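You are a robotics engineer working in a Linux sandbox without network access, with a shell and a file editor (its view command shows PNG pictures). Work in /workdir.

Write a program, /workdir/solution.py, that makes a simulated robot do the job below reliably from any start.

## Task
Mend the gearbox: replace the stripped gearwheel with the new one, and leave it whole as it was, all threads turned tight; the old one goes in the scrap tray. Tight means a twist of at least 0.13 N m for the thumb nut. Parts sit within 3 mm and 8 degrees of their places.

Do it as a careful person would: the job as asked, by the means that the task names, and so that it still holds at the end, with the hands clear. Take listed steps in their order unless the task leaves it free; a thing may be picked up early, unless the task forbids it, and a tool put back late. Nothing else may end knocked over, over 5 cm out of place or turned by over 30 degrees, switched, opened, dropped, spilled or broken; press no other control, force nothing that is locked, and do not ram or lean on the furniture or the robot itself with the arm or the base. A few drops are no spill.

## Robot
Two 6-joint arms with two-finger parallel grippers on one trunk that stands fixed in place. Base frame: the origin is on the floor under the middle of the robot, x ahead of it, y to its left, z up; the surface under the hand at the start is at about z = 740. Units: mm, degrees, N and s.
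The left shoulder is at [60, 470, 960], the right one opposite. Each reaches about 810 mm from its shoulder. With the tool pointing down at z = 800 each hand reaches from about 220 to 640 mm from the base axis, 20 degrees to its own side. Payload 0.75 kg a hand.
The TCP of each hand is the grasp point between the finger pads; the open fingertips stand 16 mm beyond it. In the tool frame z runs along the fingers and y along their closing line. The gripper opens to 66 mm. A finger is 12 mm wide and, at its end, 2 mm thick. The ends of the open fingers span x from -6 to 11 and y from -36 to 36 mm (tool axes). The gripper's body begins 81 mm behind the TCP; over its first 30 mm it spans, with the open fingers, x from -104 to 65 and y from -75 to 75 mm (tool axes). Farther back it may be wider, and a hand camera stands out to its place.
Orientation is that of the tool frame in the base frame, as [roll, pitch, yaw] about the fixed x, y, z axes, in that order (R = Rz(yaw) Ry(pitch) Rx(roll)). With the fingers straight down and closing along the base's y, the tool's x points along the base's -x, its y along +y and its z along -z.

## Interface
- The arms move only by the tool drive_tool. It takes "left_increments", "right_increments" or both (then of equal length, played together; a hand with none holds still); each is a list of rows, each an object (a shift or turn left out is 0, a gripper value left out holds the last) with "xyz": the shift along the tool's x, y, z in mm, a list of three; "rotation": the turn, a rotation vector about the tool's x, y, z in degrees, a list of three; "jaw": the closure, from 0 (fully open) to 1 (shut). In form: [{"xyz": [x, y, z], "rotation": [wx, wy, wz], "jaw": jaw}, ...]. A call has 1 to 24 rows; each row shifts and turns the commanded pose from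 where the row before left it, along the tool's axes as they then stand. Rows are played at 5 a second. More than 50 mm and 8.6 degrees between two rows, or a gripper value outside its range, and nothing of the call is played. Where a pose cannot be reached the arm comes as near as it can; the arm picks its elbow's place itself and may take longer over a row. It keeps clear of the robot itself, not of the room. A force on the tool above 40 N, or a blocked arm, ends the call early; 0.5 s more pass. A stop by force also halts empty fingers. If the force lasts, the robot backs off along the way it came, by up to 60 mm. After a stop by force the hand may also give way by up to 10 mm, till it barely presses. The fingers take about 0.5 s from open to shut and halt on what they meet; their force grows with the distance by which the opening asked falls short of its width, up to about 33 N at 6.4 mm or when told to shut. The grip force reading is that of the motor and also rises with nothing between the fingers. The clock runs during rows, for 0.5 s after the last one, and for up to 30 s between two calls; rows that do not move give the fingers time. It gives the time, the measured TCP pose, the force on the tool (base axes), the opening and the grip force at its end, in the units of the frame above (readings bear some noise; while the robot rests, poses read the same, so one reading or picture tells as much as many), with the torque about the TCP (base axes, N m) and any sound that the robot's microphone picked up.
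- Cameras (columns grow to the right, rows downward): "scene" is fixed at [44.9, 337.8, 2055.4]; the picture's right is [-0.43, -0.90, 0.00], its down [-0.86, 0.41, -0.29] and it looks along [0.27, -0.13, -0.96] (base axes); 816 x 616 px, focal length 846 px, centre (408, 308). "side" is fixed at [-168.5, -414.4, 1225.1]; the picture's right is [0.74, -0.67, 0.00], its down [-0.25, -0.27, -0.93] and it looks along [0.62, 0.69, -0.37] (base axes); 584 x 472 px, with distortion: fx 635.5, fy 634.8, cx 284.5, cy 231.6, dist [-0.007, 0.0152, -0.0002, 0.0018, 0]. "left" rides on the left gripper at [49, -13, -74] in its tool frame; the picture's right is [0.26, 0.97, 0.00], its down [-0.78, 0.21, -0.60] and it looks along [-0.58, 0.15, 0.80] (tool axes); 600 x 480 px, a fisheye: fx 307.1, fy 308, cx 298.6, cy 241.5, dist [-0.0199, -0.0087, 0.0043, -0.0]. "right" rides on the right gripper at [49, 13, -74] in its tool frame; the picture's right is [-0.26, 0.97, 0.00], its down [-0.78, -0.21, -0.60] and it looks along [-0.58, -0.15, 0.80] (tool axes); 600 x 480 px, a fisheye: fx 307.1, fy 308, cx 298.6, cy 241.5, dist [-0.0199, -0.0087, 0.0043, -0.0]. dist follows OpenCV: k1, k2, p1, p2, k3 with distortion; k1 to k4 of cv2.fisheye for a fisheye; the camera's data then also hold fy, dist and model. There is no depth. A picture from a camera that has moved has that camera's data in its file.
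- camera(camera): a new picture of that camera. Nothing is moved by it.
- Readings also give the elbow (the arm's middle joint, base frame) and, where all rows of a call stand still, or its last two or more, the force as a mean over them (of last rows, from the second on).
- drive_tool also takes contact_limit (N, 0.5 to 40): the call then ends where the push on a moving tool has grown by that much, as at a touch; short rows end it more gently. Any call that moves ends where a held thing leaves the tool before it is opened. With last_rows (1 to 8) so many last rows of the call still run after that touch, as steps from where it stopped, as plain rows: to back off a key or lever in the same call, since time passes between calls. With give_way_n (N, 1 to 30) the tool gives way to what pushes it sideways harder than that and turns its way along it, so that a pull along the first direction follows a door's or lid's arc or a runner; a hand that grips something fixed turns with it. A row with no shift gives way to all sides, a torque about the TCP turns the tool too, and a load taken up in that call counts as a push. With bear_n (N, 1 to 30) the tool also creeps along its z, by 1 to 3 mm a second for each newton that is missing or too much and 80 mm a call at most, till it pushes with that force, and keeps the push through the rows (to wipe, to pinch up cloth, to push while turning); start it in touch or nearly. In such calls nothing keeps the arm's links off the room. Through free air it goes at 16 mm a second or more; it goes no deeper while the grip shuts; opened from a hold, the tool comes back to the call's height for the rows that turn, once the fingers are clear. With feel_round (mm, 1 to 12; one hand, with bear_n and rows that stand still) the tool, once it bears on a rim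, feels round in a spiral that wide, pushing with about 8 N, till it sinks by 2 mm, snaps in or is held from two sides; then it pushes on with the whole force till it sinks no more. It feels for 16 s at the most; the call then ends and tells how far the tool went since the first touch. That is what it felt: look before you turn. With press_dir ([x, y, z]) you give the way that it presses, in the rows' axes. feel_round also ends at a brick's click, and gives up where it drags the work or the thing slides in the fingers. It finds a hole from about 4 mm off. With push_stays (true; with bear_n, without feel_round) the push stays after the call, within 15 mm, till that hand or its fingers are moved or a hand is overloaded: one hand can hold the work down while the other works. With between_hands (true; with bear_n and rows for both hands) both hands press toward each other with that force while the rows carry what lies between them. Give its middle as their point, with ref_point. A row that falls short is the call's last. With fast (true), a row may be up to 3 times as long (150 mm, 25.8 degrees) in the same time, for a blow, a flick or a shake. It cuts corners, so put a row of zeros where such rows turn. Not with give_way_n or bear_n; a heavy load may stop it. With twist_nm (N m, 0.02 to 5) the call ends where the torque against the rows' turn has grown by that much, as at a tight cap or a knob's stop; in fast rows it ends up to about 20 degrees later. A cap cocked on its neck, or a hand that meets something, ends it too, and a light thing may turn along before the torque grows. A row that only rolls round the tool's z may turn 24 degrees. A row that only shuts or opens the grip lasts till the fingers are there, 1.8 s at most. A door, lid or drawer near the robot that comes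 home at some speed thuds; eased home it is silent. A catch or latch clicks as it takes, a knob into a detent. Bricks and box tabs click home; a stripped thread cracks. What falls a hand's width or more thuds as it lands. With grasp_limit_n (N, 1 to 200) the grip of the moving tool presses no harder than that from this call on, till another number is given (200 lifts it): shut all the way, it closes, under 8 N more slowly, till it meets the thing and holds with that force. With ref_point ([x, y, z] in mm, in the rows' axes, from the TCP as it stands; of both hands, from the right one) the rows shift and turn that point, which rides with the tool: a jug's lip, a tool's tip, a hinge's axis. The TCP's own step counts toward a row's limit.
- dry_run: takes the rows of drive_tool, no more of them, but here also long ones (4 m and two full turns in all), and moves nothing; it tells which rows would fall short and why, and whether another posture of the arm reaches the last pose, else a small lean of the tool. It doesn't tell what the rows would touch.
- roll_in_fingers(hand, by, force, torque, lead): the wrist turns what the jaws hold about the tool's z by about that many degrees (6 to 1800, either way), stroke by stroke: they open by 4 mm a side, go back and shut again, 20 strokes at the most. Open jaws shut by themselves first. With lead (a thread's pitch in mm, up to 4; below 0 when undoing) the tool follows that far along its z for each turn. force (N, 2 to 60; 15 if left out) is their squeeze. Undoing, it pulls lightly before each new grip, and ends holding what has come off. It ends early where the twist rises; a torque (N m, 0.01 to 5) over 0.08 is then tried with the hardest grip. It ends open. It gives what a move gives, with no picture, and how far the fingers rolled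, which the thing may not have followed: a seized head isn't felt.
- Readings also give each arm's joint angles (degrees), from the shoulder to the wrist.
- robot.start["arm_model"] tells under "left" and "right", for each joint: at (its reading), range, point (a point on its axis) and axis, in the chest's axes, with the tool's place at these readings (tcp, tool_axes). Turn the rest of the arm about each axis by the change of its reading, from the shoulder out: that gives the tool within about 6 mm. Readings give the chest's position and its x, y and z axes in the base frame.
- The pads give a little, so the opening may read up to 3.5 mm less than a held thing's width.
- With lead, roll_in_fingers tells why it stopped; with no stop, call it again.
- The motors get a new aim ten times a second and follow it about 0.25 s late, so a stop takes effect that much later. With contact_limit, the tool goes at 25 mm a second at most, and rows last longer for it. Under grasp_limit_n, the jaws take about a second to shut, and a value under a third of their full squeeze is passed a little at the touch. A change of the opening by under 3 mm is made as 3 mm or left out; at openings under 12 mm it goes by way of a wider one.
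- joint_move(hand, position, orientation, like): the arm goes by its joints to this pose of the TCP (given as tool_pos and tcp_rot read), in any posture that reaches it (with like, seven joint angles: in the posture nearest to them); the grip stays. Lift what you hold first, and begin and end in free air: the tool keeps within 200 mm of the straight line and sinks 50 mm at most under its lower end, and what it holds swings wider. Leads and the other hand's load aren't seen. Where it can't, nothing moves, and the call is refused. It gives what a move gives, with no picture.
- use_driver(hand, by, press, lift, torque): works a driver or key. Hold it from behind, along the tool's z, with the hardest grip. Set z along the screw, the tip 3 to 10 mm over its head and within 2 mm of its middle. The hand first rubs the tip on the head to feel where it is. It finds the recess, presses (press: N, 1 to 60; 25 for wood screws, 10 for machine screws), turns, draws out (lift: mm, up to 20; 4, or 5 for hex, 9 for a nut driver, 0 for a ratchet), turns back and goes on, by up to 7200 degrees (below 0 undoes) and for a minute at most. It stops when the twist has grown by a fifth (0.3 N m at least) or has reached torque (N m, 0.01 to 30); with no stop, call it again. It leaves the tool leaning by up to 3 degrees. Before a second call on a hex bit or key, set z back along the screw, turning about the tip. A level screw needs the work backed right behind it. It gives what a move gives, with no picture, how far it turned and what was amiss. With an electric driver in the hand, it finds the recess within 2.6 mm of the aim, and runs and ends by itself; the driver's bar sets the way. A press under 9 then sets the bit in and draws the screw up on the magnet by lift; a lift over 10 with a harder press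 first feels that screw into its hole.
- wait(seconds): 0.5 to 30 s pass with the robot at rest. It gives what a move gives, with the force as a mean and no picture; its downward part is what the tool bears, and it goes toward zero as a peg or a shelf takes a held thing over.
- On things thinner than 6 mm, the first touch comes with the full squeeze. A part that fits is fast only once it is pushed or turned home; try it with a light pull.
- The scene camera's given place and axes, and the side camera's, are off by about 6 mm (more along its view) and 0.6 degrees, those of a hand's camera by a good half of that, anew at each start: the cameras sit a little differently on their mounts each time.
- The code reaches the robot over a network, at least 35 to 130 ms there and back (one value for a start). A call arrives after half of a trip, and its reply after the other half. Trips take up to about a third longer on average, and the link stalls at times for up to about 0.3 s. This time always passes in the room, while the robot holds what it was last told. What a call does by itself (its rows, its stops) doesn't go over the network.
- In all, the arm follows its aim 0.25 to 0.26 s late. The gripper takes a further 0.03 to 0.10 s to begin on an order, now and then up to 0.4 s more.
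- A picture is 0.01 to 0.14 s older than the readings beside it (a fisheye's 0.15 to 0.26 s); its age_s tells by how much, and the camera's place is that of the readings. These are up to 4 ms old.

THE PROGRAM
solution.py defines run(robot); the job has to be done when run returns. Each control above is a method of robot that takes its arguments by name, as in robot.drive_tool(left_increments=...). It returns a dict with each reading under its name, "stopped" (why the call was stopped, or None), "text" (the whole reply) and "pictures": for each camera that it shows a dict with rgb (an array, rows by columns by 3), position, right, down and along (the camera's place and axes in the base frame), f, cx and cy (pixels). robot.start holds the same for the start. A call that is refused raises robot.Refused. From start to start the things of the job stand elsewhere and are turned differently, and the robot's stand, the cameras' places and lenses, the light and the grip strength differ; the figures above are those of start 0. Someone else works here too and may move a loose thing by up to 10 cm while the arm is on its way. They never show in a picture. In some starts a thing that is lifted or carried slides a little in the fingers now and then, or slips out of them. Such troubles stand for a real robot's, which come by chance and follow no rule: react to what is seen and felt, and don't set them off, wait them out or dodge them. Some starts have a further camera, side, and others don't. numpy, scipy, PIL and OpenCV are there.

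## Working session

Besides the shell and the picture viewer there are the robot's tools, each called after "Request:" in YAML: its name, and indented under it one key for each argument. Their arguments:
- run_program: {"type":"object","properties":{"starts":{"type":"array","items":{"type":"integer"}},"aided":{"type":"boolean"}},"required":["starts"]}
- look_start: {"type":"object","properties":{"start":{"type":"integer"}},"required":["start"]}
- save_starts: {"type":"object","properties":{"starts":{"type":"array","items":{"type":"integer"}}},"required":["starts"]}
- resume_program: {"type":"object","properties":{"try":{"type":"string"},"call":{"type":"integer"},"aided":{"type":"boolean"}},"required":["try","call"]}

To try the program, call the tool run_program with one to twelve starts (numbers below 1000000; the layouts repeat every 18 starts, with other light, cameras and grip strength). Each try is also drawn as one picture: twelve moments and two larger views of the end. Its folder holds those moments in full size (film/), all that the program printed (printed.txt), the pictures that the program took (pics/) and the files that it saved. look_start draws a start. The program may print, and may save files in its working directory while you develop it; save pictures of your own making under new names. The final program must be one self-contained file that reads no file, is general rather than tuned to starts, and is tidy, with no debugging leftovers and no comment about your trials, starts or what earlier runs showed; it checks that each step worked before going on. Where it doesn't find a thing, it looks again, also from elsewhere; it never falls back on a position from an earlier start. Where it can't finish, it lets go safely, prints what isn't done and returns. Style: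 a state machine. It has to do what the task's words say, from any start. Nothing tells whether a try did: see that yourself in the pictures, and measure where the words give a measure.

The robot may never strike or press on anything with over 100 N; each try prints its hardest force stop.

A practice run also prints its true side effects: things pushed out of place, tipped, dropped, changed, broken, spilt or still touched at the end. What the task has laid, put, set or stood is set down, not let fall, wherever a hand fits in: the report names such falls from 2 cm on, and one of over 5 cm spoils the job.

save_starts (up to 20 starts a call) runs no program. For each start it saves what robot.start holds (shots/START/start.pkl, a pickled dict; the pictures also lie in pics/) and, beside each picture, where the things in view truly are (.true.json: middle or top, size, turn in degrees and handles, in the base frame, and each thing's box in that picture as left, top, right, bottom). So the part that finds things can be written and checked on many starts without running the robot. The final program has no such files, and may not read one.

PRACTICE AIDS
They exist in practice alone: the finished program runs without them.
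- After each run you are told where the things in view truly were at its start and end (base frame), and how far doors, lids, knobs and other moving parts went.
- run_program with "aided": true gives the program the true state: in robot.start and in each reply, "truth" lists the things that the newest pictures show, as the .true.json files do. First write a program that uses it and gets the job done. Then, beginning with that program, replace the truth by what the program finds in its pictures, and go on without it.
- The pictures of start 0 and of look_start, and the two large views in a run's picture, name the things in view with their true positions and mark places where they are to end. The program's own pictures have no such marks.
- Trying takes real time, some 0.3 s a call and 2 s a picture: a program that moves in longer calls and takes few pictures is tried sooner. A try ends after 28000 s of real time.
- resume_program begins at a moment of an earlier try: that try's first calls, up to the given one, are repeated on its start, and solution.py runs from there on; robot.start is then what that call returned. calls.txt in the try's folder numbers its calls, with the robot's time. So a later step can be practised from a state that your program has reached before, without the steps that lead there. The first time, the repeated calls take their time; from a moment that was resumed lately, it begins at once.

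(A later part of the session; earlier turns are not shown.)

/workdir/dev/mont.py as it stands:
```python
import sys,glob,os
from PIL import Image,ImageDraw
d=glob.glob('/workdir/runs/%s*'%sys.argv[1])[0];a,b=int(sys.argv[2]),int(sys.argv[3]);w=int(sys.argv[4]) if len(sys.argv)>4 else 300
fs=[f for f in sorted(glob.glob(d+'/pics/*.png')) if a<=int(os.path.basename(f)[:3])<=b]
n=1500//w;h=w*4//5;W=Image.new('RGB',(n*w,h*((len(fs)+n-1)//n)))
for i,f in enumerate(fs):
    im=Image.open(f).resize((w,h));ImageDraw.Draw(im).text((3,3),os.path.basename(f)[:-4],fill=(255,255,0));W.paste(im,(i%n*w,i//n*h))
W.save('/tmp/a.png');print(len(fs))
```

```bash
cd /workdir; cat dev/p8_states.py
```

```text
from p7_job import *
# ------------------------------------------------------------------ the job

STROKE = 330.0
STROKE_RISE = THREAD_PITCH * STROKE / 360
SEATED, TIGHT_ENOUGH, TIGHT = 0.07, 0.17, 0.21  # N m
TRIES = 10


class State(Enum):
    GET_READY = "getting ready"
    SURVEY = "finding the gearbox, the new gearwheel and the scrap tray"
    DRAW_NEAR = "drawing the gearbox within reach"
    REMOVE_NUTS = "taking the thumb nuts off"
    REMOVE_BAR = "taking the bearing bar off"
    SCRAP_GEAR = "putting the stripped gearwheel in the scrap tray"
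    FIT_GEAR = "fitting the new gearwheel"
    FIT_BAR = "fitting the bearing bar"
    FIT_NUTS = "screwing the thumb nuts tight"
    INSPECT = "checking the mended gearbox"
    PUT_BACK = "putting the gearbox back"
    RECOVER = "getting clear"
    FETCH = "fetching a part with the other arm"
    GIVE_UP = "giving up"
    DONE = "done"


class Job(Cell):
    """The state machine. Each state returns the next one; after a Trouble it is entered again, by way of RECOVER."""

    def __init__(self, robot):
        super().__init__(robot)
        self.state = self.step = State.GET_READY
        self.setbacks = Trouble, robot.Refused, ValueError, cv2.error
        self.troubles = Counter()
        self.home = None
        self.twists = {}

    def run(self):
        while self.state is not State.DONE:
            if self.state not in (State.RECOVER, State.FETCH, State.GIVE_UP):
                self.step = self.state
            self.checkpoint()  # dev
            try:
                self.state = getattr(self, self.state.name.lower())()
            except self.setbacks as trouble:
                print(f"While {self.state.value}: {trouble}.")
                note("TROUBLE", trouble)
                self.troubles[self.step] += 1
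                self.step = getattr(trouble, "go_back", None) or self.step
                self.state = State.RECOVER if max(self.troubles.values()) < TRIES else State.GIVE_UP

    # ---- states

    def get_ready(self):
        for arm in (self.left, self.right):
            arm.sync()
            self.rest(arm)
            arm.calibrate()
        return State.SURVEY

    def survey(self):
        arm = self.left
        for picture in self.overviews():
            self.board = self.best(self.board, picture, BOARD_LOOK, (420, 0), 400, 0.55)
            if self.board is not None:
                centre = self.board[:3, 3]
                self.box = self.best(self.box, picture, GEARBOX_LOOK, centre, 220, 0.8)
                self.tray = self.best(self.tray, picture, TRAY_LOOK, centre, 380, 0.7)
                self.new_gear.pose = self.best(self.new_gear.pose, picture, NEW_GEAR_LOOK, centre, 380, 0.85)
            if all(pose is not None for pose in (self.box, self.tray, self.new_gear.pose)):
                break
        else:
            raise Trouble("not everything is in sight")
        rough = self.box
        picture = self.find_gearbox(arm)
        error = shift(*gap(rough, self.box)[:2])
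        if norm(error[:3, 3]) < 40:
            self.board, self.tray, self.new_gear.pose = error @ self.board, error @ self.tray, error @ self.new_gear.pose
        ring = [(PIN_X + 20 * np.cos(a), y * np.sin(a), 70) for a in np.radians(range(50, 131, 10)) for y in (20, -20)]
        rings = np.array([apply(self.box @ frame(rot_z(end)), ring) for end in (0, 180)])
        ochre = np.nansum(log_colours(picture, picture.project(rings)) @ YELLOW, axis=1)
        note("ochre", ochre)
        self.box = self.home = self.box @ frame(rot_z(180 * np.argmax(ochre)))
        self.survey_table(arm)
        if self.choose_parking(self.bar) < 2:
            raise Trouble("there is no room on the table")
        return State.DRAW_NEAR

    def draw_near(self):
        gear = self.new_gear
        target = self.working_place()
        note("work place", gap(self.box, target)[[0, 1, 5]])
        here, self.box = self.box, target
        cost, _, lean = self.choose_grasp(self.left, gear, gear.pose)
        self.box = here
        in_the_way = self.swept_clearance(target, gear.pose[None, :3, 3]) < gear.radius + 12
        if self.left.load or lean or cost > 20 or in_the_way:
            self.park(self.left, gear)
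        if norm(gap(self.box, target)) > 8:
            self.slide_gearbox(target)
            if self.overreach(self.box) > 12:
                raise Trouble("the gearbox is still out of reach")
        return State.REMOVE_NUTS

    def remove_nuts(self):
        for part in self.nuts:
            if part.mounted:
                self.unscrew(part)
            if not part.put_away:
                self.park(self.left, part)
                part.put_away = True
        return State.REMOVE_BAR

    def remove_bar(self):
        self.park(self.left, self.bar)
        return State.SCRAP_GEAR

    def scrap_gear(self):
        gear, box = self.old_gear, self.box
        arm = next((arm for arm in (self.left, self.right) if arm.load), None) or self.scrap_arm()
        try:
            self.pick_up(arm, gear)
            self.find_tray(arm)
            centre = apply(self.tray, (0, 0, TRAY_FLOOR))
            nearer = np.clip(arm.reach(centre) - 600, 0, 10) * unit((arm.shoulder - centre) * (1, 1, 0))
            self.set_down(arm, gear, centre + nearer, FLAT)
            seen = self.spot(self.find_tray(arm), gear, centre, 60)
        finally:
            if arm is self.right:
                self.box = box  # the two arms disagree by more than the gearbox has moved
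        note("   in tray", seen is not None and apply(inv(self.tray), seen[:3, 3]))
        if seen is None or np.abs(apply(inv(self.tray), seen[:3, 3])[:2]).max() > 30:
            raise Trouble("the stripped gearwheel does not lie in the tray")
        return State.FIT_GEAR

    def fit_gear(self):
        self.fit(self.new_gear)
        return State.FIT_BAR

    def fit_bar(self):
        self.fit(self.bar)
        return State.FIT_NUTS

    def fit_nuts(self):
        for part in reversed(self.nuts):
            if part not in self.twists:
                self.fit(part)
                self.screw_down(part)
                self.twists[part] = self.tighten(part)
        return State.INSPECT

    def inspect(self):
        arm = self.left
        self.find_gearbox(arm)
        for part in self.nuts:
            self.travel(arm, view_pose(arm, self.place_of(part)[:3, 3], 60), opening=FULL_OPENING)
            height, score = self.height_on_gearbox(self.fix(arm), part, 1.5)
            if height > 3 or score < GOOD_FIT - 0.15:
                del self.twists[part]
                raise Trouble(f"the {part.name} is not down on the bar", State.FIT_NUTS)
        return State.PUT_BACK

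    def put_back(self):
        for _ in range(3):
            off = gap(self.box, self.home)
            note("   off home", off)
            if norm(off[:2]) < 18 and abs(off[5]) < 10:
                break
            self.slide_gearbox(self.home)
        else:
            raise Trouble("the gearbox does not go back to its place")
        for arm in (self.left, self.right):
            self.rest(arm)
        twists = " and ".join(f"{self.twists[part]:.2f}" for part in self.nuts)
        print(f"The gearbox is mended, its nuts tightened to {twists} N m; the stripped gearwheel is in the scrap tray.")
        return State.DONE

    def recover(self):
        """Raises the hands, each either open or holding a part, and learns what has become of a lost part."""
        for arm in (self.left, self.right):
            part, start = arm.load, arm.pose
            if part and arm.opening < part.width - 5:
                self.lose(arm)
            if not arm.load:
                arm.relax()
                arm.open(arm.opening + 16)
            if start[2, 3] < TRAVEL_HEIGHT - 12:
                arm.move(raised(start, min(30, TRAVEL_HEIGHT - start[2, 3])), step=5, learn=False)
            if part and not arm.load and norm(gap(part.pose, self.seat_of(part))[:2]) < 30:
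                self.look_on_pins(self.find_gearbox(arm, part), part)
        return State.FETCH if self.errand else self.step

    def fetch(self):
        """Brings a part that has strayed beyond one arm to a place that both of them reach."""
        arm, part = self.errand
        try:
            self.find_gearbox(arm)
            self.pick_up(arm, part)
            self.set_down(arm, part, self.meeting_place(part), FLAT)
        finally:
            self.errand = (arm, part) if arm.load else None
        self.find_gearbox(self.other(arm))
        return self.step

    def give_up(self):
        for arm in (self.left, self.right):
            part = arm.load
            with suppress(*self.setbacks):
                if part and arm.opening > part.width - 5:
                    self.choose_parking(part)
                    self.set_down(arm, part, part.parking if arm is self.left else self.meeting_place(part), FLAT)
            with suppress(*self.setbacks):
                if not arm.load or arm.pose[2, 3] < BOARD_TOP + 45:
                    arm.open(arm.opening + 16)
                self.rest(arm)
        steps = list(State)
        print("Not done:", "; ".join(step.value for step in steps[steps.index(self.step):steps.index(State.RECOVER)]) + ".")
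        return State.DONE

    # ---- the survey

    def overviews(self):
        for arm in (self.left, self.right):
            self.rest(arm)
        yield from self.scene_pictures()
        for arm in (self.left, self.right):
            self.make_way(arm)
            centre = (400, 0) if self.board is None else self.board[:2, 3]
            yield from self.pictures_around(arm, (centre[0], centre[1] + 0.2 * arm.shoulder[1], BOARD_TOP), 260)

    @staticmethod
    def best(known, picture, look, centre, radius, least):
        if known is not None:
            return known
        found = find_shapes(picture, look, np.asarray(centre, float), radius, BOARD_TOP, least)
        note("   survey", look.half, [(round(s, 2), M[:2, 3]) for s, M in found[:2]])
        return found[0][1] if found else None

    def find_tray(self, arm):
        for picture in self.pictures_around(arm, self.tray[:3, 3], 190):
            snap("tray", picture, arm)
            found = self.best(None, picture, TRAY_LOOK, self.tray[:3, 3], 200, 0.6)
            if found is not None:
                self.tray = found
                return picture
        raise Trouble("the scrap tray cannot be found")

    # ---- the place to work at

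    def scrap_arm(self):
        """The left arm does all the work, except that the right one serves a tray which is beyond its reach."""
        left, right = (arm.reach(self.tray[:3, 3]) for arm in (self.left, self.right))
        return self.left if left < max(right, LEANING_REACH + 25) else self.right

    def overreach(self, box):
        """By how much a gearbox at this pose lies too far from the arms that are to work on it."""
        studs = max(self.left.reach(apply(box, (x, 0, 0))) for x in (-STUD_X, STUD_X))
        pin = self.scrap_arm().reach(apply(box, (PIN_X, 0, 0)))
        return max(0.0, studs - EASY_REACH) + 0.5 * max(0.0, pin - LEANING_REACH)

    def swept_clearance(self, target, points):
        foot, way = gearbox_solids(False, False, {})[:1], gap(self.box, target)
        return clearance(points * (1, 1, 0), [(foot, moved(self.box, way * t)) for t in (0.25, 0.5, 0.75, 1)])

    def working_place(self):
        """The nearest pose on the board at which the gearbox is within easy reach."""
        if self.overreach(self.box) < 6:
            return self.box
        corners = [(x, y, 0) for x in (-78, 78) for y in (-36, 36)]
        tray = apply(self.tray, TRAY_SOLIDS[0].rim[::4, :3])
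        places = []
        for x, y, yaw in itertools.product(range(-160, 161, 10), range(-160, 161, 10), range(-30, 31, 10)):
            pose = moved(self.box, np.array((x, y, 0, 0, 0, yaw), float))
            if (np.abs(apply(inv(self.board) @ pose, corners)[:, :2]) < np.array(BOARD_LOOK.half) - 6).all():
                places.append((np.hypot(x, y) + abs(yaw) + 8 * self.overreach(pose), pose))
        places.sort(key=lambda place: place[0])
        return next((pose for _, pose in places if self.swept_clearance(pose, tray) > 10), self.box)

    # ---- fitting parts

    def fit(self, part):
        """Mounts a part. If it is not held square, it is first put down and taken again."""
        arm = self.left
        if arm.load is part:
            self.find_gearbox(arm)
        for _ in range(4):
            if part.in_place:
                return
            self.pick_up(arm, part)
            if self.check_hold(arm) and not part.fallen:
                return self.mount(arm, part)
            self.park(arm, part)
        raise Trouble(f"the {part.name} cannot be taken square")

    def lose(self, arm):
        part = arm.load
        last = arm.pose @ part.in_hand
        part.pose = levelled(last, self.floor_at(last[:3, 3]))
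        arm.load = part.in_hand = None
        for other in self.loose():
            other.fallen |= other.look is part.look  # its twin too, since the one may be taken for the other
        note("   LOST", part.name, last[:3, 3])

    def grip_nut(self, part, twist, squeeze):
        """Grips a nut on its stud, on the wrist's axis and with the wrist turned by `twist` from its middle."""
        arm = self.left

        def grasp():
            top = apply(self.place_of(part), (0, 0, part.pinch_height + PINCH[2]))
            return frame(pointing_down(arm.bearing(top) + twist), top)

        turn_back = wrap(yaw_of(arm.pose) - arm.bearing(arm.pose[:3, 3])) - twist
        if norm(gap(arm.pose, grasp())[:3]) > 8:
            self.find_gearbox(arm)
            self.travel(arm, raised(grasp(), 25), opening=42)
            self.fix(arm)
            arm.move(grasp(), step=8)
        else:
            arm.relax()
            arm.open(42)
            arm.spin(turn_back)
        height, score = self.height_on_gearbox(self.fix(arm), part, 1.5)
        if score < GOOD_FIT - 0.1:
            raise Trouble(f"the {part.name} is not on its stud")
        part.rise = max(0.0, height)
        arm.settle(grasp(), loose=1.3, tries=4)
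        arm.shut(squeeze)
        if abs(arm.opening - part.width) > 3:
            raise Trouble(f"the fingers have missed the {part.name}")

    def unscrew(self, part):
        """Turns a nut till both the count of its turns and its seen height say that it is free, and lifts it."""
        arm = self.left
        for _ in range(12):
            self.grip_nut(part, -STROKE / 2, HARDEST_GRIP if part.rise < 0.5 else part.squeeze)
            arm.spin(-STROKE)
            part.turns_left += STROKE / 360
            free = min(part.rise + STROKE_RISE, part.turns_left * THREAD_PITCH) > THREAD_LENGTH + 0.25
            part.rise = min(THREAD_LENGTH, part.rise + STROKE_RISE)
            note("   undone", part.rise, arm.torque)
            if free:
                return self.lift(arm, part)
        raise Trouble(f"the {part.name} does not come off")

    def turn_until(self, twist, step, farthest):
        """Turns the gripped nut on in steps till it resists with this twist. Gives the greatest twist felt."""
        felt = [0.0]
        while len(felt) * step <= farthest and felt[-1] < twist:
            self.left.spin(step)
            felt.append(self.left.felt_twist())
        note("   felt", step, np.array(felt[1:]), np.array(self.left.roll_samples[1 - len(felt):]).T)
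        return max(felt)

    def screw_down(self, part):
        """Runs a nut down in whole strokes while it cannot yet be seated, then feels its way to the seat."""
        for _ in range(12):
            free_run = part.turns_left > STROKE / 360 + 0.3
            self.grip_nut(part, STROKE / 2, part.squeeze if free_run else HARDEST_GRIP)
            part.turns_left -= STROKE / 360
            if free_run:
                self.left.spin(STROKE, sink=1)
            elif self.turn_until(SEATED, 12, STROKE) >= SEATED:
                return
            part.rise = max(0.0, part.rise - STROKE_RISE)
        raise Trouble(f"the {part.name} does not come down on the bar")

    def tighten(self, part):
        """Tightens a seated nut and gives its twist. The fingers close across the bar, so that it stays between them."""
        arm, greatest = self.left, 0.0
        for stroke in range(5):
            across = heading(self.box[:3, 0]) + 20 - arm.bearing(self.place_of(part)[:3, 3])
            self.grip_nut(part, wrap(across, 180), HARDEST_GRIP)
            if part.rise > 3:
                raise Trouble(f"the {part.name} binds above the bar")
            greatest = max(greatest, self.turn_until(TIGHT, 3, 48))
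            if greatest >= (TIGHT if stroke < 2 else TIGHT_ENOUGH):
                self.let_go(arm, part, 16)
                return greatest
        raise Trouble(f"the {part.name} does not get tight")


def run(robot):
    Job(robot).run()
```

```bash
cd /workdir; python dev/mont.py 067_start190 270 364 300
```

```text
29
```

View /tmp/a.png

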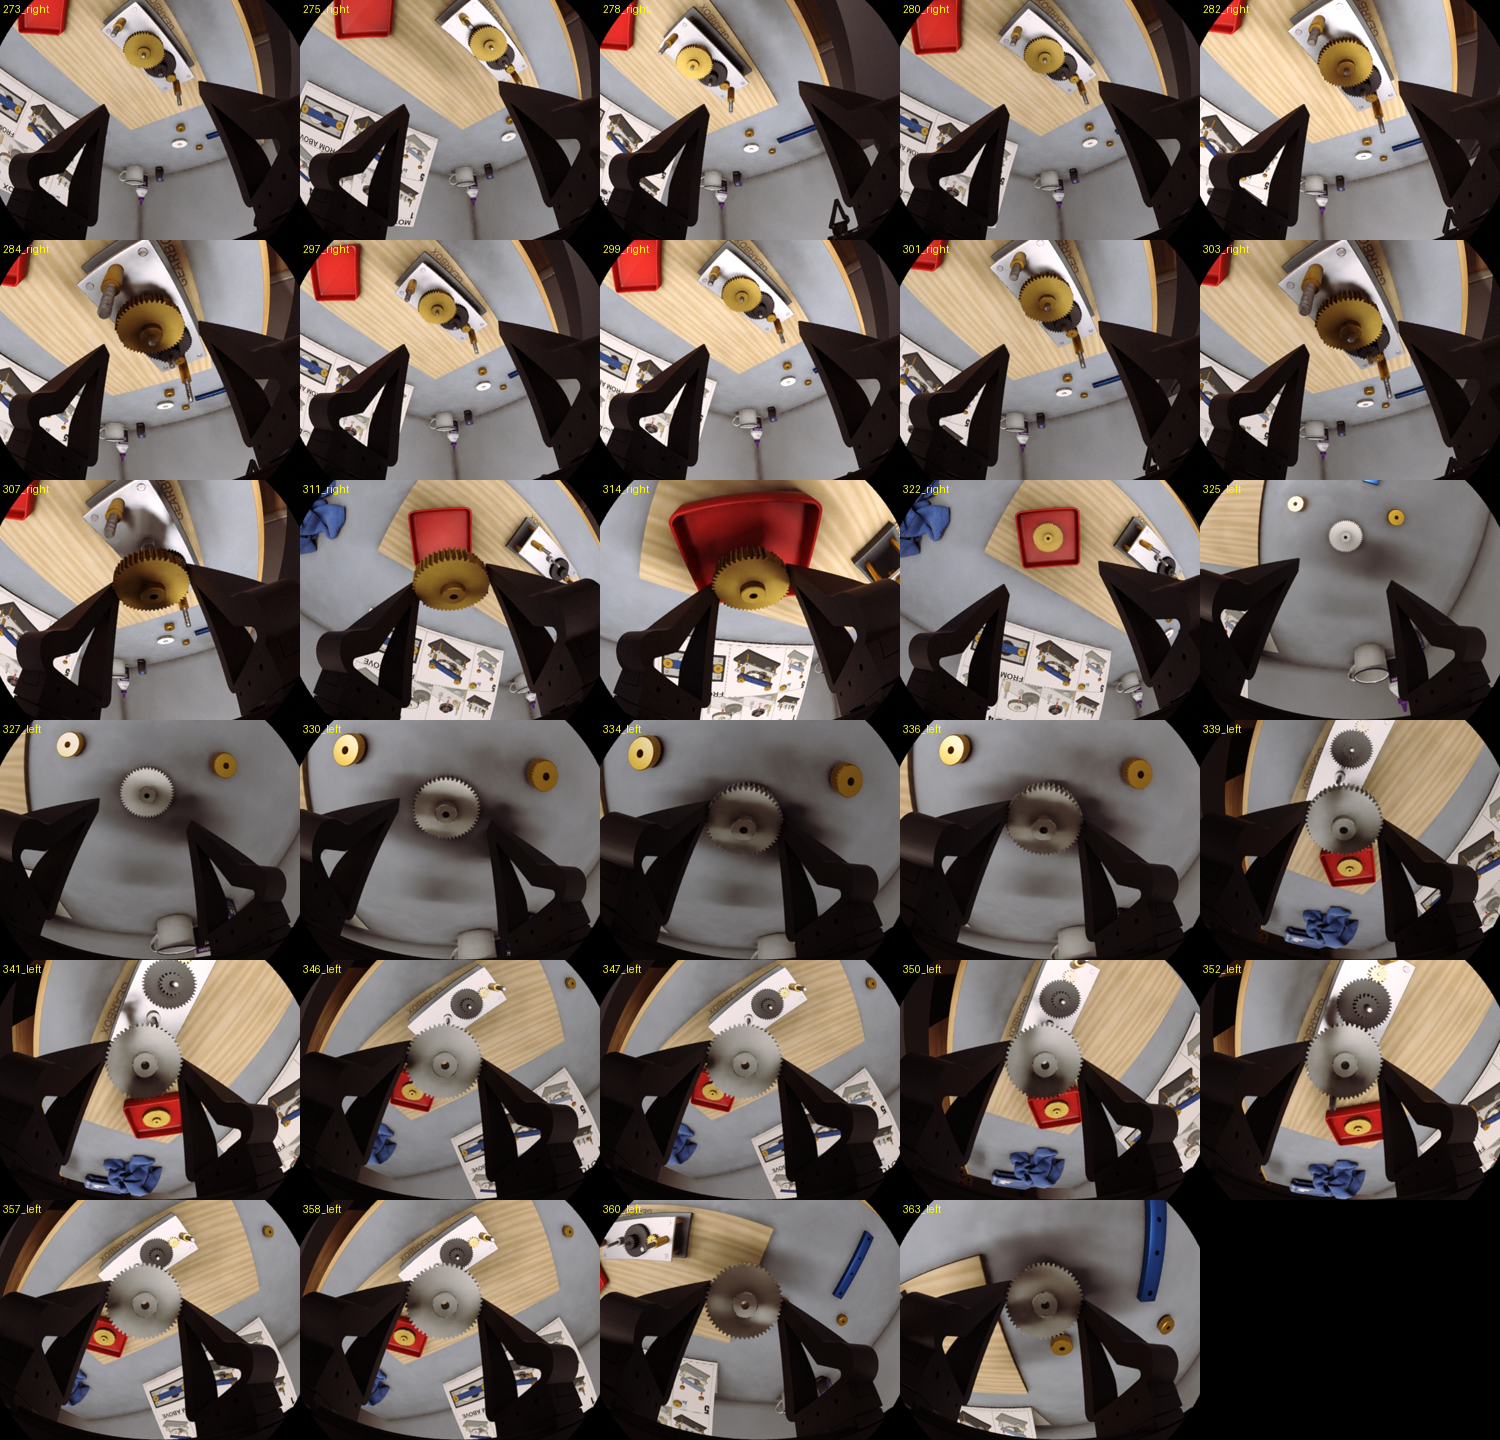

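Request:
run_program:
  starts: [199,200,201,202,203,204,205,206,207,208,209,210]

```text
start 199: the program ran to its end; ended at 969 s after 589 calls; force stops 0; side effects: none; picture: runs/068_start199/film.png
truly, at the start (base frame, mm): gearbox bed middle [343.0, 23.0, 799.0], turned -62.0 degrees; idler gear middle [335.0, 38.0, 809.0], turned -62.0 degrees; gearwheel middle [495.0, 170.0, 753.0], turned -170.0 degrees; bearing bar middle [343.0, 23.0, 831.0], turned -62.0 degrees; thumb nut middle [314.0, 78.0, 843.0], turned -62.0 degrees; thumb nut middle [372.0, -32.0, 843.0], turned -62.0 degrees; stripped gearwheel middle [351.0, 8.0, 817.0], turned -62.0 degrees; scrap top [419.0, -137.0, 753.0], turned -113.0 degrees; gearbox work board middle [389.0, 4.0, 744.0], turned -78.0 degrees; scrap tray middle [419.0, -137.0, 760.0], turned -113.0 degrees; gearbox leaflet middle [719.0, -9.0, 873.0], turned -91.0 degrees
truly, at the end (base frame, mm): gearbox bed middle [346.0, 22.0, 799.0], turned -62.0 degrees; idler gear middle [338.0, 37.0, 809.0], turned -62.0 degrees; gearwheel middle [353.0, 7.0, 817.0], turned -58.0 degrees; bearing bar middle [345.0, 22.0, 831.0], turned -62.0 degrees; thumb nut middle [316.0, 77.0, 843.0], turned -121.0 degrees; thumb nut middle [375.0, -32.0, 843.0], turned -115.0 degrees; stripped gearwheel middle [420.0, -139.0, 761.0], turned -128.0 degrees; scrap top [419.0, -138.0, 753.0], turned -113.0 degrees; blue club t-shirt middle [514.0, -465.0, 775.0], its own corners (two of the hem, then the upper outer ends) [[538.0, -525.0, 741.0], [491.0, -474.0, 741.0], [525.0, -359.0, 741.0], [553.0, -440.0, 741.0]], the middle of its top edge [536.0, -449.0, 817.0], 17% lying open; scrap tray middle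 [419.0, -138.0, 760.0], turned -113.0 degrees
The gearbox is mended, its nuts tightened to 0.22 and 0.21 N m; the stripped gearwheel is in the scrap tray.

start 200: the program ran to its end; ended at 1155 s after 736 calls; force stops 0; side effects: none; picture: runs/068_start200/film.png
truly, at the start (base frame, mm): gearbox bed middle [351.0, 24.0, 799.0], turned -75.0 degrees; idler gear middle [346.0, 41.0, 809.0], turned -75.0 degrees; gearwheel middle [490.0, 142.0, 757.0], turned -158.0 degrees; bearing bar middle [351.0, 24.0, 831.0], turned -75.0 degrees; thumb nut middle [334.0, 84.0, 843.0], turned -75.0 degrees; thumb nut middle [367.0, -35.0, 843.0], turned -75.0 degrees; stripped gearwheel middle [355.0, 8.0, 817.0], turned -75.0 degrees; scrap top [417.0, -156.0, 753.0], turned -91.0 degrees; scrap tray middle [417.0, -156.0, 760.0], turned -91.0 degrees; gearbox work board middle [381.0, 13.0, 744.0], turned -91.0 degrees; gearbox leaflet middle [665.0, 92.0, 873.0], turned -95.0 degrees; blue club t-shirt middle [464.0, -465.0, 775.0], its own corners (two of the hem, then the upper outer ends) [[489.0, -525.0, 741.0], [441.0, -474.0, 741.0], [475.0, -359.0, 741.0], [503.0, -440.0, 741.0]], the middle of its top edge [486.0, -449.0, 817.0], 17% lying open
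truly, at the end (base frame, mm): gearbox bed middle [348.0, 28.0, 799.0], turned -74.0 degrees; idler gear middle [343.0, 45.0, 809.0], turned -75.0 degrees; gearwheel middle [352.0, 12.0, 817.0], turned -130.0 degrees; bearing bar middle [348.0, 28.0, 831.0], turned -74.0 degrees; thumb nut middle [331.0, 88.0, 843.0], turned -149.0 degrees; thumb nut middle [364.0, -31.0, 843.0], turned -115.0 degrees; stripped gearwheel middle [416.0, -156.0, 761.0], turned -111.0 degrees; scrap top [417.0, -155.0, 753.0], turned -91.0 degrees; blue club t-shirt middle [464.0, -465.0, 775.0], its own corners (two of the hem, then the upper outer ends) [[489.0, -525.0, 741.0], [441.0, -474.0, 741.0], [475.0, -359.0, 741.0], [503.0, -440.0, 741.0]], the middle of its top edge [486.0, -449.0, 817.0], 17% lying open; scrap tray middle [417.0, -155.0, 760.0], turned -91.0 degrees; tape measure middle [650.0, 554.0, 773.0], turned -115.0 degrees
While screwing the thumb nuts tight: the left thumb nut does not get tight.
The gearbox is mended, its nuts tightened to 0.22 and 0.23 N m; the stripped gearwheel is in the scrap tray.

start 201: the program ran to its end; ended at 906 s after 552 calls; force stops 0; side effects: none; picture: runs/068_start201/film.png
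truly, at the start (base frame, mm): gearbox bed middle [337.0, 58.0, 799.0], turned -82.0 degrees; idler gear middle [335.0, 75.0, 809.0], turned -82.0 degrees; gearwheel middle [460.0, 145.0, 757.0], turned 149.0 degrees; bearing bar middle [337.0, 58.0, 831.0], turned -82.0 degrees; thumb nut middle [329.0, 120.0, 843.0], turned -82.0 degrees; thumb nut middle [346.0, -3.0, 843.0], turned -82.0 degrees; stripped gearwheel middle [340.0, 42.0, 817.0], turned -82.0 degrees; scrap top [417.0, -159.0, 753.0], turned 156.0 degrees; gearbox work board middle [391.0, -10.0, 744.0], turned -82.0 degrees; scrap tray middle [417.0, -159.0, 760.0], turned 156.0 degrees; gearbox leaflet middle [702.0, 39.0, 873.0], turned -95.0 degrees
truly, at the end (base frame, mm): gearbox bed middle [336.0, 60.0, 799.0], turned -82.0 degrees; idler gear middle [334.0, 77.0, 809.0], turned -83.0 degrees; gearwheel middle [338.0, 44.0, 817.0], turned 162.0 degrees; bearing bar middle [336.0, 61.0, 831.0], turned -82.0 degrees; thumb nut middle [328.0, 122.0, 843.0], turned 163.0 degrees; thumb nut middle [344.0, -1.0, 843.0], turned 139.0 degrees; stripped gearwheel middle [419.0, -158.0, 761.0], turned -121.0 degrees; scrap top [418.0, -159.0, 753.0], turned 156.0 degrees; blue club t-shirt middle [464.0, -465.0, 775.0], its own corners (two of the hem, then the upper outer ends) [[488.0, -525.0, 741.0], [441.0, -474.0, 741.0], [475.0, -359.0, 741.0], [503.0, -440.0, 741.0]], the middle of its top edge [486.0, -449.0, 817.0], 17% lying open; scrap tray middle [418.0, -159.0, 760.0], turned 156.0 degrees; tape measure middle [650.0, 554.0, 773.0], turned -115.0 degrees
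The gearbox is mended, its nuts tightened to 0.24 and 0.23 N m; the stripped gearwheel is in the scrap tray.

start 202: the program ran to its end; ended at 1078 s after 635 calls; force stops 0; side effects: none; picture: runs/068_start202/film.png
truly, at the start (base frame, mm): gearbox bed middle [390.0, 69.0, 799.0], turned -71.0 degrees; idler gear middle [385.0, 85.0, 809.0], turned -71.0 degrees; gearwheel middle [512.0, 254.0, 757.0], turned -129.0 degrees; bearing bar middle [390.0, 69.0, 831.0], turned -71.0 degrees; thumb nut middle [371.0, 128.0, 843.0], turned -71.0 degrees; thumb nut middle [410.0, 10.0, 843.0], turned -71.0 degrees; stripped gearwheel middle [396.0, 53.0, 817.0], turned -71.0 degrees; scrap top [479.0, -106.0, 753.0], turned -83.0 degrees; scrap tray middle [479.0, -106.0, 760.0], turned -83.0 degrees; gearbox work board middle [419.0, 56.0, 744.0], turned -83.0 degrees
truly, at the end (base frame, mm): gearbox bed middle [387.0, 71.0, 799.0], turned -72.0 degrees; idler gear middle [382.0, 87.0, 809.0], turned -72.0 degrees; gearwheel middle [392.0, 55.0, 817.0], turned -108.0 degrees; bearing bar middle [387.0, 71.0, 831.0], turned -72.0 degrees; thumb nut middle [368.0, 130.0, 843.0], turned -55.0 degrees; thumb nut middle [407.0, 12.0, 843.0], turned -170.0 degrees; stripped gearwheel middle [478.0, -103.0, 761.0], turned -123.0 degrees; scrap top [479.0, -106.0, 753.0], turned -83.0 degrees; blue club t-shirt middle [564.0, -465.0, 775.0], its own corners (two of the hem, then the upper outer ends) [[588.0, -525.0, 741.0], [541.0, -474.0, 741.0], [575.0, -359.0, 741.0], [603.0, -440.0, 741.0]], the middle of its top edge [586.0, -449.0, 817.0], 17% lying open
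While fitting the bearing bar: the bearing bar sticks above its seat.
While screwing the thumb nuts tight: the left thumb nut is not where it was.
The gearbox is mended, its nuts tightened to 0.21 and 0.27 N m; the stripped gearwheel is in the scrap tray.

start 203: the program ran to its end; ended at 1132 s after 695 calls; force stops 0; side effects: none; picture: runs/068_start203/film.png
truly, at the start (base frame, mm): gearbox bed middle [422.0, 57.0, 799.0], turned -128.0 degrees; idler gear middle [433.0, 71.0, 809.0], turned -128.0 degrees; gearwheel middle [489.0, 255.0, 757.0], turned -156.0 degrees; bearing bar middle [422.0, 57.0, 831.0], turned -128.0 degrees; thumb nut middle [460.0, 107.0, 843.0], turned -128.0 degrees; thumb nut middle [385.0, 8.0, 843.0], turned -128.0 degrees; stripped gearwheel middle [412.0, 44.0, 817.0], turned -128.0 degrees; scrap top [472.0, -118.0, 753.0], turned -108.0 degrees; gearbox work board middle [402.0, 26.0, 744.0], turned -90.0 degrees; scrap tray middle [472.0, -118.0, 760.0], turned -108.0 degrees; gearbox leaflet middle [653.0, 168.0, 873.0], turned -90.0 degrees
truly, at the end (base frame, mm): gearbox bed middle [418.0, 60.0, 799.0], turned -128.0 degrees; idler gear middle [429.0, 73.0, 809.0], turned -127.0 degrees; gearwheel middle [408.0, 46.0, 817.0], turned -103.0 degrees; bearing bar middle [418.0, 60.0, 831.0], turned -128.0 degrees; thumb nut middle [456.0, 109.0, 843.0], turned -16.0 degrees; thumb nut middle [381.0, 10.0, 843.0], turned -90.0 degrees; stripped gearwheel middle [467.0, -117.0, 761.0], turned 170.0 degrees; scrap top [472.0, -118.0, 753.0], turned -108.0 degrees; blue club t-shirt middle [464.0, -465.0, 775.0], its own corners (two of the hem, then the upper outer ends) [[488.0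, -525.0, 741.0], [441.0, -474.0, 741.0], [475.0, -359.0, 741.0], [503.0, -440.0, 741.0]], the middle of its top edge [486.0, -449.0, 817.0], 17% lying open; tape measure middle [650.0, 554.0, 773.0], turned -115.0 degrees
The gearbox is mended, its nuts tightened to 0.25 and 0.29 N m; the stripped gearwheel is in the scrap tray.

start 204: the program ran to its end; ended at 1030 s after 631 calls; force stops 0; side effects: none; picture: runs/068_start204/film.png
truly, at the start (base frame, mm): gearbox bed middle [466.0, 35.0, 799.0], turned -96.0 degrees; idler gear middle [467.0, 52.0, 809.0], turned -96.0 degrees; gearwheel middle [356.0, 112.0, 757.0], turned -20.0 degrees; bearing bar middle [466.0, 35.0, 831.0], turned -96.0 degrees; thumb nut middle [472.0, 97.0, 843.0], turned -96.0 degrees; thumb nut middle [459.0, -26.0, 843.0], turned -96.0 degrees; stripped gearwheel middle [464.0, 18.0, 817.0], turned -96.0 degrees; scrap top [442.0, -119.0, 753.0], turned -114.0 degrees; scrap tray middle [442.0, -119.0, 760.0], turned -114.0 degrees; gearbox work board middle [426.0, 32.0, 744.0], turned -98.0 degrees
truly, at the end (base frame, mm): gearbox bed middle [459.0, 41.0, 799.0], turned -96.0 degrees; idler gear middle [461.0, 58.0, 809.0], turned -96.0 degrees; gearwheel middle [457.0, 24.0, 817.0], turned -47.0 degrees; bearing bar middle [459.0, 41.0, 831.0], turned -96.0 degrees; thumb nut middle [466.0, 102.0, 843.0], turned 127.0 degrees; thumb nut middle [452.0, -21.0, 843.0], turned 84.0 degrees; stripped gearwheel middle [442.0, -121.0, 761.0], turned -140.0 degrees; scrap top [443.0, -120.0, 753.0], turned -114.0 degrees; blue club t-shirt middle [564.0, -465.0, 775.0], its own corners (two of the hem, then the upper outer ends) [[588.0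, -525.0, 741.0], [541.0, -474.0, 741.0], [575.0, -359.0, 741.0], [603.0, -440.0, 741.0]], the middle of its top edge [586.0, -449.0, 817.0], 17% lying open; scrap tray middle [443.0, -120.0, 760.0], turned -114.0 degrees
The gearbox is mended, its nuts tightened to 0.21 and 0.22 N m; the stripped gearwheel is in the scrap tray.

start 205: the program ran to its end; ended at 913 s after 520 calls; force stops 0; side effects: none; picture: runs/068_start205/film.png
truly, at the start (base frame, mm): gearbox bed middle [347.0, 99.0, 799.0], turned -55.0 degrees; idler gear middle [337.0, 112.0, 809.0], turned -55.0 degrees; gearwheel middle [501.0, 230.0, 757.0], turned -21.0 degrees; bearing bar middle [347.0, 99.0, 831.0], turned -55.0 degrees; thumb nut middle [311.0, 149.0, 843.0], turned -55.0 degrees; thumb nut middle [383.0, 48.0, 843.0], turned -55.0 degrees; stripped gearwheel middle [357.0, 85.0, 817.0], turned -55.0 degrees; scrap top [341.0, -84.0, 753.0], turned 92.0 degrees; scrap tray middle [341.0, -84.0, 760.0], turned 92.0 degrees; gearbox work board middle [352.0, 70.0, 744.0], turned -101.0 degrees; gearbox leaflet middle [696.0, 15.0, 873.0], turned -96.0 degrees
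truly, at the end (base frame, mm): gearbox bed middle [344.0, 107.0, 799.0], turned -55.0 degrees; idler gear middle [335.0, 121.0, 809.0], turned -55.0 degrees; gearwheel middle [354.0, 93.0, 817.0], turned 29.0 degrees; bearing bar middle [344.0, 107.0, 831.0], turned -56.0 degrees; thumb nut middle [309.0, 158.0, 843.0], turned -105.0 degrees; thumb nut middle [380.0, 56.0, 843.0], turned 66.0 degrees; stripped gearwheel middle [337.0, -76.0, 761.0], turned -65.0 degrees; scrap top [340.0, -84.0, 753.0], turned 92.0 degrees; blue club t-shirt middle [464.0, -465.0, 775.0], its own corners (two of the hem, then the upper outer ends) [[488.0, -525.0, 741.0], [441.0, -474.0, 741.0], [475.0, -359.0, 741.0], [503.0, -440.0, 741.0]], the middle of its top edge [486.0, -449.0, 817.0], 17% lying open; tape measure middle [650.0, 554.0, 773.0], turned -115.0 degrees
While screwing the thumb nuts tight: the left thumb nut is not where it was.
The gearbox is mended, its nuts tightened to 0.24 and 0.24 N m; the stripped gearwheel is in the scrap tray.

start 206: the program ran to its end; ended at 1088 s after 650 calls; force stops 0; side effects: none; picture: runs/068_start206/film.png
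truly, at the start (base frame, mm): gearbox bed middle [427.0, 67.0, 799.0], turned -89.0 degrees; idler gear middle [427.0, 84.0, 809.0], turned -89.0 degrees; gearwheel middle [412.0, 219.0, 757.0], turned -49.0 degrees; bearing bar middle [427.0, 67.0, 831.0], turned -89.0 degrees; thumb nut middle [426.0, 129.0, 843.0], turned -89.0 degrees; thumb nut middle [429.0, 5.0, 843.0], turned -89.0 degrees; stripped gearwheel middle [428.0, 50.0, 817.0], turned -89.0 degrees; scrap top [472.0, -93.0, 753.0], turned 166.0 degrees; scrap tray middle [472.0, -93.0, 760.0], turned 166.0 degrees; gearbox work board middle [430.0, 40.0, 744.0], turned -92.0 degrees
truly, at the end (base frame, mm): gearbox bed middle [425.0, 71.0, 799.0], turned -88.0 degrees; idler gear middle [424.0, 88.0, 809.0], turned -88.0 degrees; gearwheel middle [426.0, 54.0, 817.0], turned 128.0 degrees; bearing bar middle [425.0, 71.0, 831.0], turned -89.0 degrees; thumb nut middle [423.0, 133.0, 843.0], turned 157.0 degrees; thumb nut middle [427.0, 9.0, 843.0], turned 91.0 degrees; stripped gearwheel middle [470.0, -94.0, 761.0], turned -134.0 degrees; scrap top [473.0, -93.0, 753.0], turned 166.0 degrees; blue club t-shirt middle [514.0, -415.0, 775.0], its own corners (two of the hem, then the upper outer ends) [[538.0, -475.0, 741.0], [491.0, -424.0, 741.0], [525.0, -309.0, 741.0], [553.0, -390.0, 741.0]], the middle of its top edge [536.0, -399.0, 817.0], 17% lying open
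The gearbox is mended, its nuts tightened to 0.26 and 0.21 N m; the stripped gearwheel is in the scrap tray.

start 207: the program ran to its end; ended at 956 s after 577 calls; force stops 0; side effects: none; picture: runs/068_start207/film.png
truly, at the start (base frame, mm): gearbox bed middle [402.0, 69.0, 799.0], turned -81.0 degrees; idler gear middle [400.0, 86.0, 809.0], turned -81.0 degrees; gearwheel middle [550.0, 230.0, 757.0], turned 35.0 degrees; bearing bar middle [402.0, 69.0, 831.0], turned -81.0 degrees; thumb nut middle [393.0, 130.0, 843.0], turned -81.0 degrees; thumb nut middle [411.0, 8.0, 843.0], turned -81.0 degrees; stripped gearwheel middle [405.0, 52.0, 817.0], turned -81.0 degrees; scrap top [457.0, -85.0, 753.0], turned -96.0 degrees; scrap tray middle [457.0, -85.0, 760.0], turned -96.0 degrees; gearbox work board middle [434.0, 87.0, 744.0], turned -96.0 degrees
truly, at the end (base frame, mm): gearbox bed middle [401.0, 72.0, 799.0], turned -81.0 degrees; idler gear middle [399.0, 89.0, 809.0], turned -82.0 degrees; gearwheel middle [404.0, 56.0, 817.0], turned 67.0 degrees; bearing bar middle [401.0, 73.0, 831.0], turned -81.0 degrees; thumb nut middle [392.0, 134.0, 843.0], turned 170.0 degrees; thumb nut middle [411.0, 11.0, 843.0], turned 169.0 degrees; stripped gearwheel middle [453.0, -85.0, 761.0], turned -133.0 degrees; scrap top [457.0, -85.0, 753.0], turned -96.0 degrees; blue club t-shirt middle [514.0, -415.0, 775.0], its own corners (two of the hem, then the upper outer ends) [[539.0, -474.0, 741.0], [491.0, -424.0, 741.0], [525.0, -309.0, 741.0], [553.0, -390.0, 741.0]], the middle of its top edge [536.0, -399.0, 817.0], 17% lying open
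While taking the bearing bar off: the left arm was stopped: stopped in row 5 (left hand): the held thing left the tool; the commanded pose is now the measured one.
The gearbox is mended, its nuts tightened to 0.22 and 0.26 N m; the stripped gearwheel is in the scrap tray.

start 208: the program ran to its end; ended at 1120 s after 700 calls; force stops 0; side effects: none; picture: runs/068_start208/film.png
truly, at the start (base frame, mm): gearbox bed middle [412.0, 81.0, 799.0], turned -68.0 degrees; idler gear middle [406.0, 96.0, 809.0], turned -68.0 degrees; gearwheel middle [543.0, 60.0, 757.0], turned -173.0 degrees; bearing bar middle [412.0, 81.0, 831.0], turned -68.0 degrees; thumb nut middle [389.0, 138.0, 843.0], turned -68.0 degrees; thumb nut middle [435.0, 23.0, 843.0], turned -68.0 degrees; stripped gearwheel middle [419.0, 65.0, 817.0], turned -68.0 degrees; scrap top [448.0, -94.0, 753.0], turned 33.0 degrees; scrap tray middle [448.0, -94.0, 760.0], turned 33.0 degrees; gearbox work board middle [431.0, 48.0, 744.0], turned -95.0 degrees; blue club t-shirt middle [514.0, -415.0, 775.0], its own corners (two of the hem, then the upper outer ends) [[539.0, -474.0, 741.0], [491.0, -424.0, 741.0], [525.0, -309.0, 741.0], [553.0, -390.0, 741.0]], the middle of its top edge [536.0, -399.0, 817.0], 17% lying open
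truly, at the end (base frame, mm): gearbox bed middle [407.0, 83.0, 799.0], turned -68.0 degrees; idler gear middle [401.0, 99.0, 809.0], turned -69.0 degrees; gearwheel middle [413.0, 67.0, 817.0], turned -168.0 degrees; bearing bar middle [408.0, 83.0, 831.0], turned -68.0 degrees; thumb nut middle [384.0, 140.0, 843.0], turned -176.0 degrees; thumb nut middle [430.0, 25.0, 843.0], turned -162.0 degrees; stripped gearwheel middle [448.0, -99.0, 761.0], turned -99.0 degrees; scrap top [450.0, -95.0, 753.0], turned 33.0 degrees; blue club t-shirt middle [514.0, -415.0, 775.0], its own corners (two of the hem, then the upper outer ends) [[539.0, -474.0, 741.0], [491.0, -424.0, 741.0], [525.0, -309.0, 741.0], [553.0, -390.0, 741.0]], the middle of its top edge [536.0, -399.0, 817.0], 17% lying open
The gearbox is mended, its nuts tightened to 0.22 and 0.23 N m; the stripped gearwheel is in the scrap tray.

start 209: the program ran to its end; ended at 976 s after 596 calls; force stops 0; side effects: none; picture: runs/068_start209/film.png
truly, at the start (base frame, mm): gearbox bed middle [407.0, 74.0, 799.0], turned -104.0 degrees; idler gear middle [411.0, 91.0, 809.0], turned -104.0 degrees; gearwheel middle [510.0, 122.0, 757.0], turned -79.0 degrees; bearing bar middle [406.0, 74.0, 831.0], turned -104.0 degrees; thumb nut middle [422.0, 134.0, 843.0], turned -104.0 degrees; thumb nut middle [391.0, 14.0, 843.0], turned -104.0 degrees; stripped gearwheel middle [402.0, 58.0, 817.0], turned -104.0 degrees; scrap top [459.0, -111.0, 753.0], turned -93.0 degrees; scrap tray middle [459.0, -111.0, 760.0], turned -93.0 degrees; gearbox work board middle [428.0, 59.0, 744.0], turned -93.0 degrees; blue club t-shirt middle [514.0, -415.0, 775.0], its own corners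 (two of the hem, then the upper outer ends) [[538.0, -475.0, 741.0], [491.0, -424.0, 741.0], [525.0, -309.0, 741.0], [553.0, -390.0, 741.0]], the middle of its top edge [536.0, -399.0, 817.0], 17% lying open
truly, at the end (base frame, mm): gearbox bed middle [401.0, 75.0, 799.0], turned -104.0 degrees; idler gear middle [405.0, 91.0, 809.0], turned -105.0 degrees; gearwheel middle [396.0, 58.0, 817.0], turned -81.0 degrees; bearing bar middle [400.0, 75.0, 831.0], turned -105.0 degrees; thumb nut middle [416.0, 135.0, 843.0], turned 108.0 degrees; thumb nut middle [385.0, 15.0, 843.0], turned 142.0 degrees; stripped gearwheel middle [461.0, -108.0, 761.0], turned -132.0 degrees; scrap top [460.0, -111.0, 753.0], turned -93.0 degrees; blue club t-shirt middle [514.0, -415.0, 775.0], its own corners (two of the hem, then the upper outer ends) [[538.0, -475.0, 741.0], [491.0, -424.0, 741.0], [525.0, -309.0, 741.0], [553.0, -390.0, 741.0]], the middle of its top edge [536.0, -399.0, 817.0], 17% lying open
While fitting the bearing bar: the bearing bar is not where it was.
The gearbox is mended, its nuts tightened to 0.24 and 0.22 N m; the stripped gearwheel is in the scrap tray.

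start 210: the program ran to its end; ended at 986 s after 594 calls; force stops 0; side effects: none; picture: runs/068_start210/film.png
truly, at the start (base frame, mm): gearbox bed middle [384.0, 77.0, 799.0], turned -83.0 degrees; idler gear middle [382.0, 94.0, 809.0], turned -83.0 degrees; gearwheel middle [411.0, 267.0, 757.0], turned 91.0 degrees; bearing bar middle [384.0, 77.0, 831.0], turned -83.0 degrees; thumb nut middle [377.0, 139.0, 843.0], turned -83.0 degrees; thumb nut middle [392.0, 15.0, 843.0], turned -83.0 degrees; stripped gearwheel middle [386.0, 60.0, 817.0], turned -83.0 degrees; scrap top [398.0, -131.0, 753.0], turned -100.0 degrees; scrap tray middle [398.0, -131.0, 760.0], turned -100.0 degrees; gearbox work board middle [389.0, 42.0, 744.0], turned -100.0 degrees; gearbox leaflet middle [671.0, 192.0, 873.0], turned -90.0 degrees; tape measure middle [650.0, 604.0, 773.0], turned -115.0 degrees; enamel mug middle [750.0, 514.0, 780.0], turned -40.0 degrees; blue club t-shirt middle [464.0, -415.0, 775.0], its own corners (two of the hem, then the upper outer ends) [[488.0, -475.0, 741.0], [441.0, -424.0, 741.0], [475.0, -309.0, 741.0], [503.0, -390.0, 741.0]], the middle of its top edge [486.0, -399.0, 817.0], 17% lying open
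truly, at the end (base frame, mm): gearbox bed middle [380.0, 80.0, 799.0], turned -83.0 degrees; idler gear middle [378.0, 97.0, 809.0], turned -84.0 degrees; gearwheel middle [383.0, 64.0, 817.0], turned 41.0 degrees; bearing bar middle [381.0, 81.0, 831.0], turned -83.0 degrees; thumb nut middle [373.0, 142.0, 843.0], turned 153.0 degrees; thumb nut middle [388.0, 19.0, 843.0], turned 160.0 degrees; stripped gearwheel middle [397.0, -129.0, 761.0], turned -117.0 degrees; scrap top [398.0, -131.0, 753.0], turned -100.0 degrees; blue club t-shirt middle [464.0, -415.0, 775.0], its own corners (two of the hem, then the upper outer ends) [[488.0, -475.0, 741.0], [441.0, -424.0, 741.0], [475.0, -309.0, 741.0], [503.0, -390.0, 741.0]], the middle of its top edge [486.0, -399.0, 817.0], 17% lying open; scrap tray middle [398.0, -131.0, 760.0], turned -100.0 degrees; tape measure middle [650.0, 604.0, 773.0], turned -115.0 degrees
While screwing the thumb nuts tight: the gearbox is not where it was.
The gearbox is mended, its nuts tightened to 0.22 and 0.22 N m; the stripped gearwheel is in the scrap tray.
```

```bash
cd /workdir; sed -n '/^def verify/,/^def [a-z]/p' dev/dev.py; sed -n '/^def resume/,/^def [a-z]/p' dev/dev.py; sed -n '/^def start/,/^def [a-z]/p' dev/dev.py; cat dev/stub.py; grep -n "THREAD_" dev/p4_parts.py; sed -n '/def felt_twist/,/^    def [a-z]/p' dev/p3_arm.py; sed -n '/def spin/,/^    def [a-z]/p' dev/p3_arm.py;  sed -n '/def calibrate/,/^    def [a-z]/p' dev/p3_arm.py
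```

```text
def verify(robot):
    STOP[:]=[];job=Job(Rob(robot));job.run();arm=job.left
    def angle(part):
        T=job.robot.camera(camera='left').get('truth',[])
        bed=[t for t in T if t['name'] in('gearbox bed','bearing bar')];P=job.place_of(part)[:2,3]
        n=[t for t in T if t['name']=='thumb nut' and norm(np.array(t['centre'][:2])-P)<40]
        return (n[0]['yaw']-bed[0]['yaw'],bed[0]['yaw']) if n and bed else (np.nan,np.nan)
    for part,way in zip(job.nuts,(1,-1)):
        try:
            across=heading(job.box[:3,0])+20*way-arm.bearing(job.place_of(part)[:3,3])
            job.find_gearbox(arm);a0=angle(part)
            job.grip_nut(part,wrap(across,180),HARDEST_GRIP);out=[(0,0,wrap(angle(part)[0]-a0[0]))]
            for k in range(12 if way>0 else 24):
                arm.spin(1.5*way if k<8 else 3*way);lag=arm.clockwise*(arm.solve(arm.aim,arm.joints)-arm.joints)[5]
                l,t=np.array(arm.roll_samples).T;a=angle(part)
                out.append((abs(lag*(l@t)/(l@l))-ROLL_FRICTION,abs(arm.torque),wrap(a[0]-a0[0])))
                if out[-1][0]>0.27: break
            note('VERIFY',part.name,way,'%.2f'%job.twists[part],' '.join('%.2f/%.2f:%.0f'%o for o in out))
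            job.let_go(arm,part,16)
        except Trouble as t: note('VERIFY trouble',t);job.recover()
# ---- parts that stray to the right arm's side
def strays(robot,plan,seed=0):
def resume(robot,run,call,stop=()):
    STOP[:]=stop
    try: restore(robot,run,call).run()
    except SystemExit as e: print('EXIT',e)
# ---- deliberate drops, to practise recovery
def dropper(p,names=None,limit=2,seed=None):
def start(robot,stop=()):
    STOP[:]=stop
    job=Job(Rob(robot))
    try: job.run()
    except SystemExit as e: print('EXIT',e)
def restore(robot,run,call):
import sys;sys.path.insert(0,'/workdir/dev')
import dev
def run(robot): dev.start(robot)
9:THREAD_LENGTH, THREAD_PITCH = 6.0, 1.0
    def felt_twist(self):
        """The torque on what the fingers have just turned.

        Its reading is noisy and the roll's lag behind its aim is not, so the readings serve to scale the lag.
        """
        lag = self.clockwise * (self.solve(self.aim, self.joints) - self.joints)[5]
        self.roll_samples.append((lag, self.torque))
        lags, torques = np.array(self.roll_samples).T
        return lag * (lags @ torques) / (lags @ lags) - ROLL_FRICTION

    def relax(self):
    def spin(self, angle, sink=0.0):
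        """Rolls the tool about its own axis, clockwise as seen from the wrist.

        With `sink` at 1 the arm is on the point of sinking; with more it presses, by some 5 N for each 1 more.
        """
        count = int(abs(angle) / 21) + 1
        rows = rows_through(self.aim, [self.command(self.joints, np.array((0, -sink, 0, 0, 0, 0)))]) if sink else []
        self.drive(rows + [{"rotation": [0, 0, round(angle / count, 2)]}] * count + [{}])

    def felt_twist(self):
    def calibrate(self):
        """Measures how the camera sits on its mount, by the fingers at two openings."""
        views = []
        for opening in (30, FULL_OPENING):
            self.open(opening)
            self.drive([{}, {}])
            views.append((Picture(self.robot.camera(camera=self.side)["pictures"][self.side]), self.opening))
        self.mount, score = fit_mount(views, designed_mount(self.side))
        note("mount", self.side, score, gap(designed_mount(self.side), self.mount))
        if score < 0.6:
            raise Trouble(f"the {self.side} hand's camera does not make out its fingers")
```

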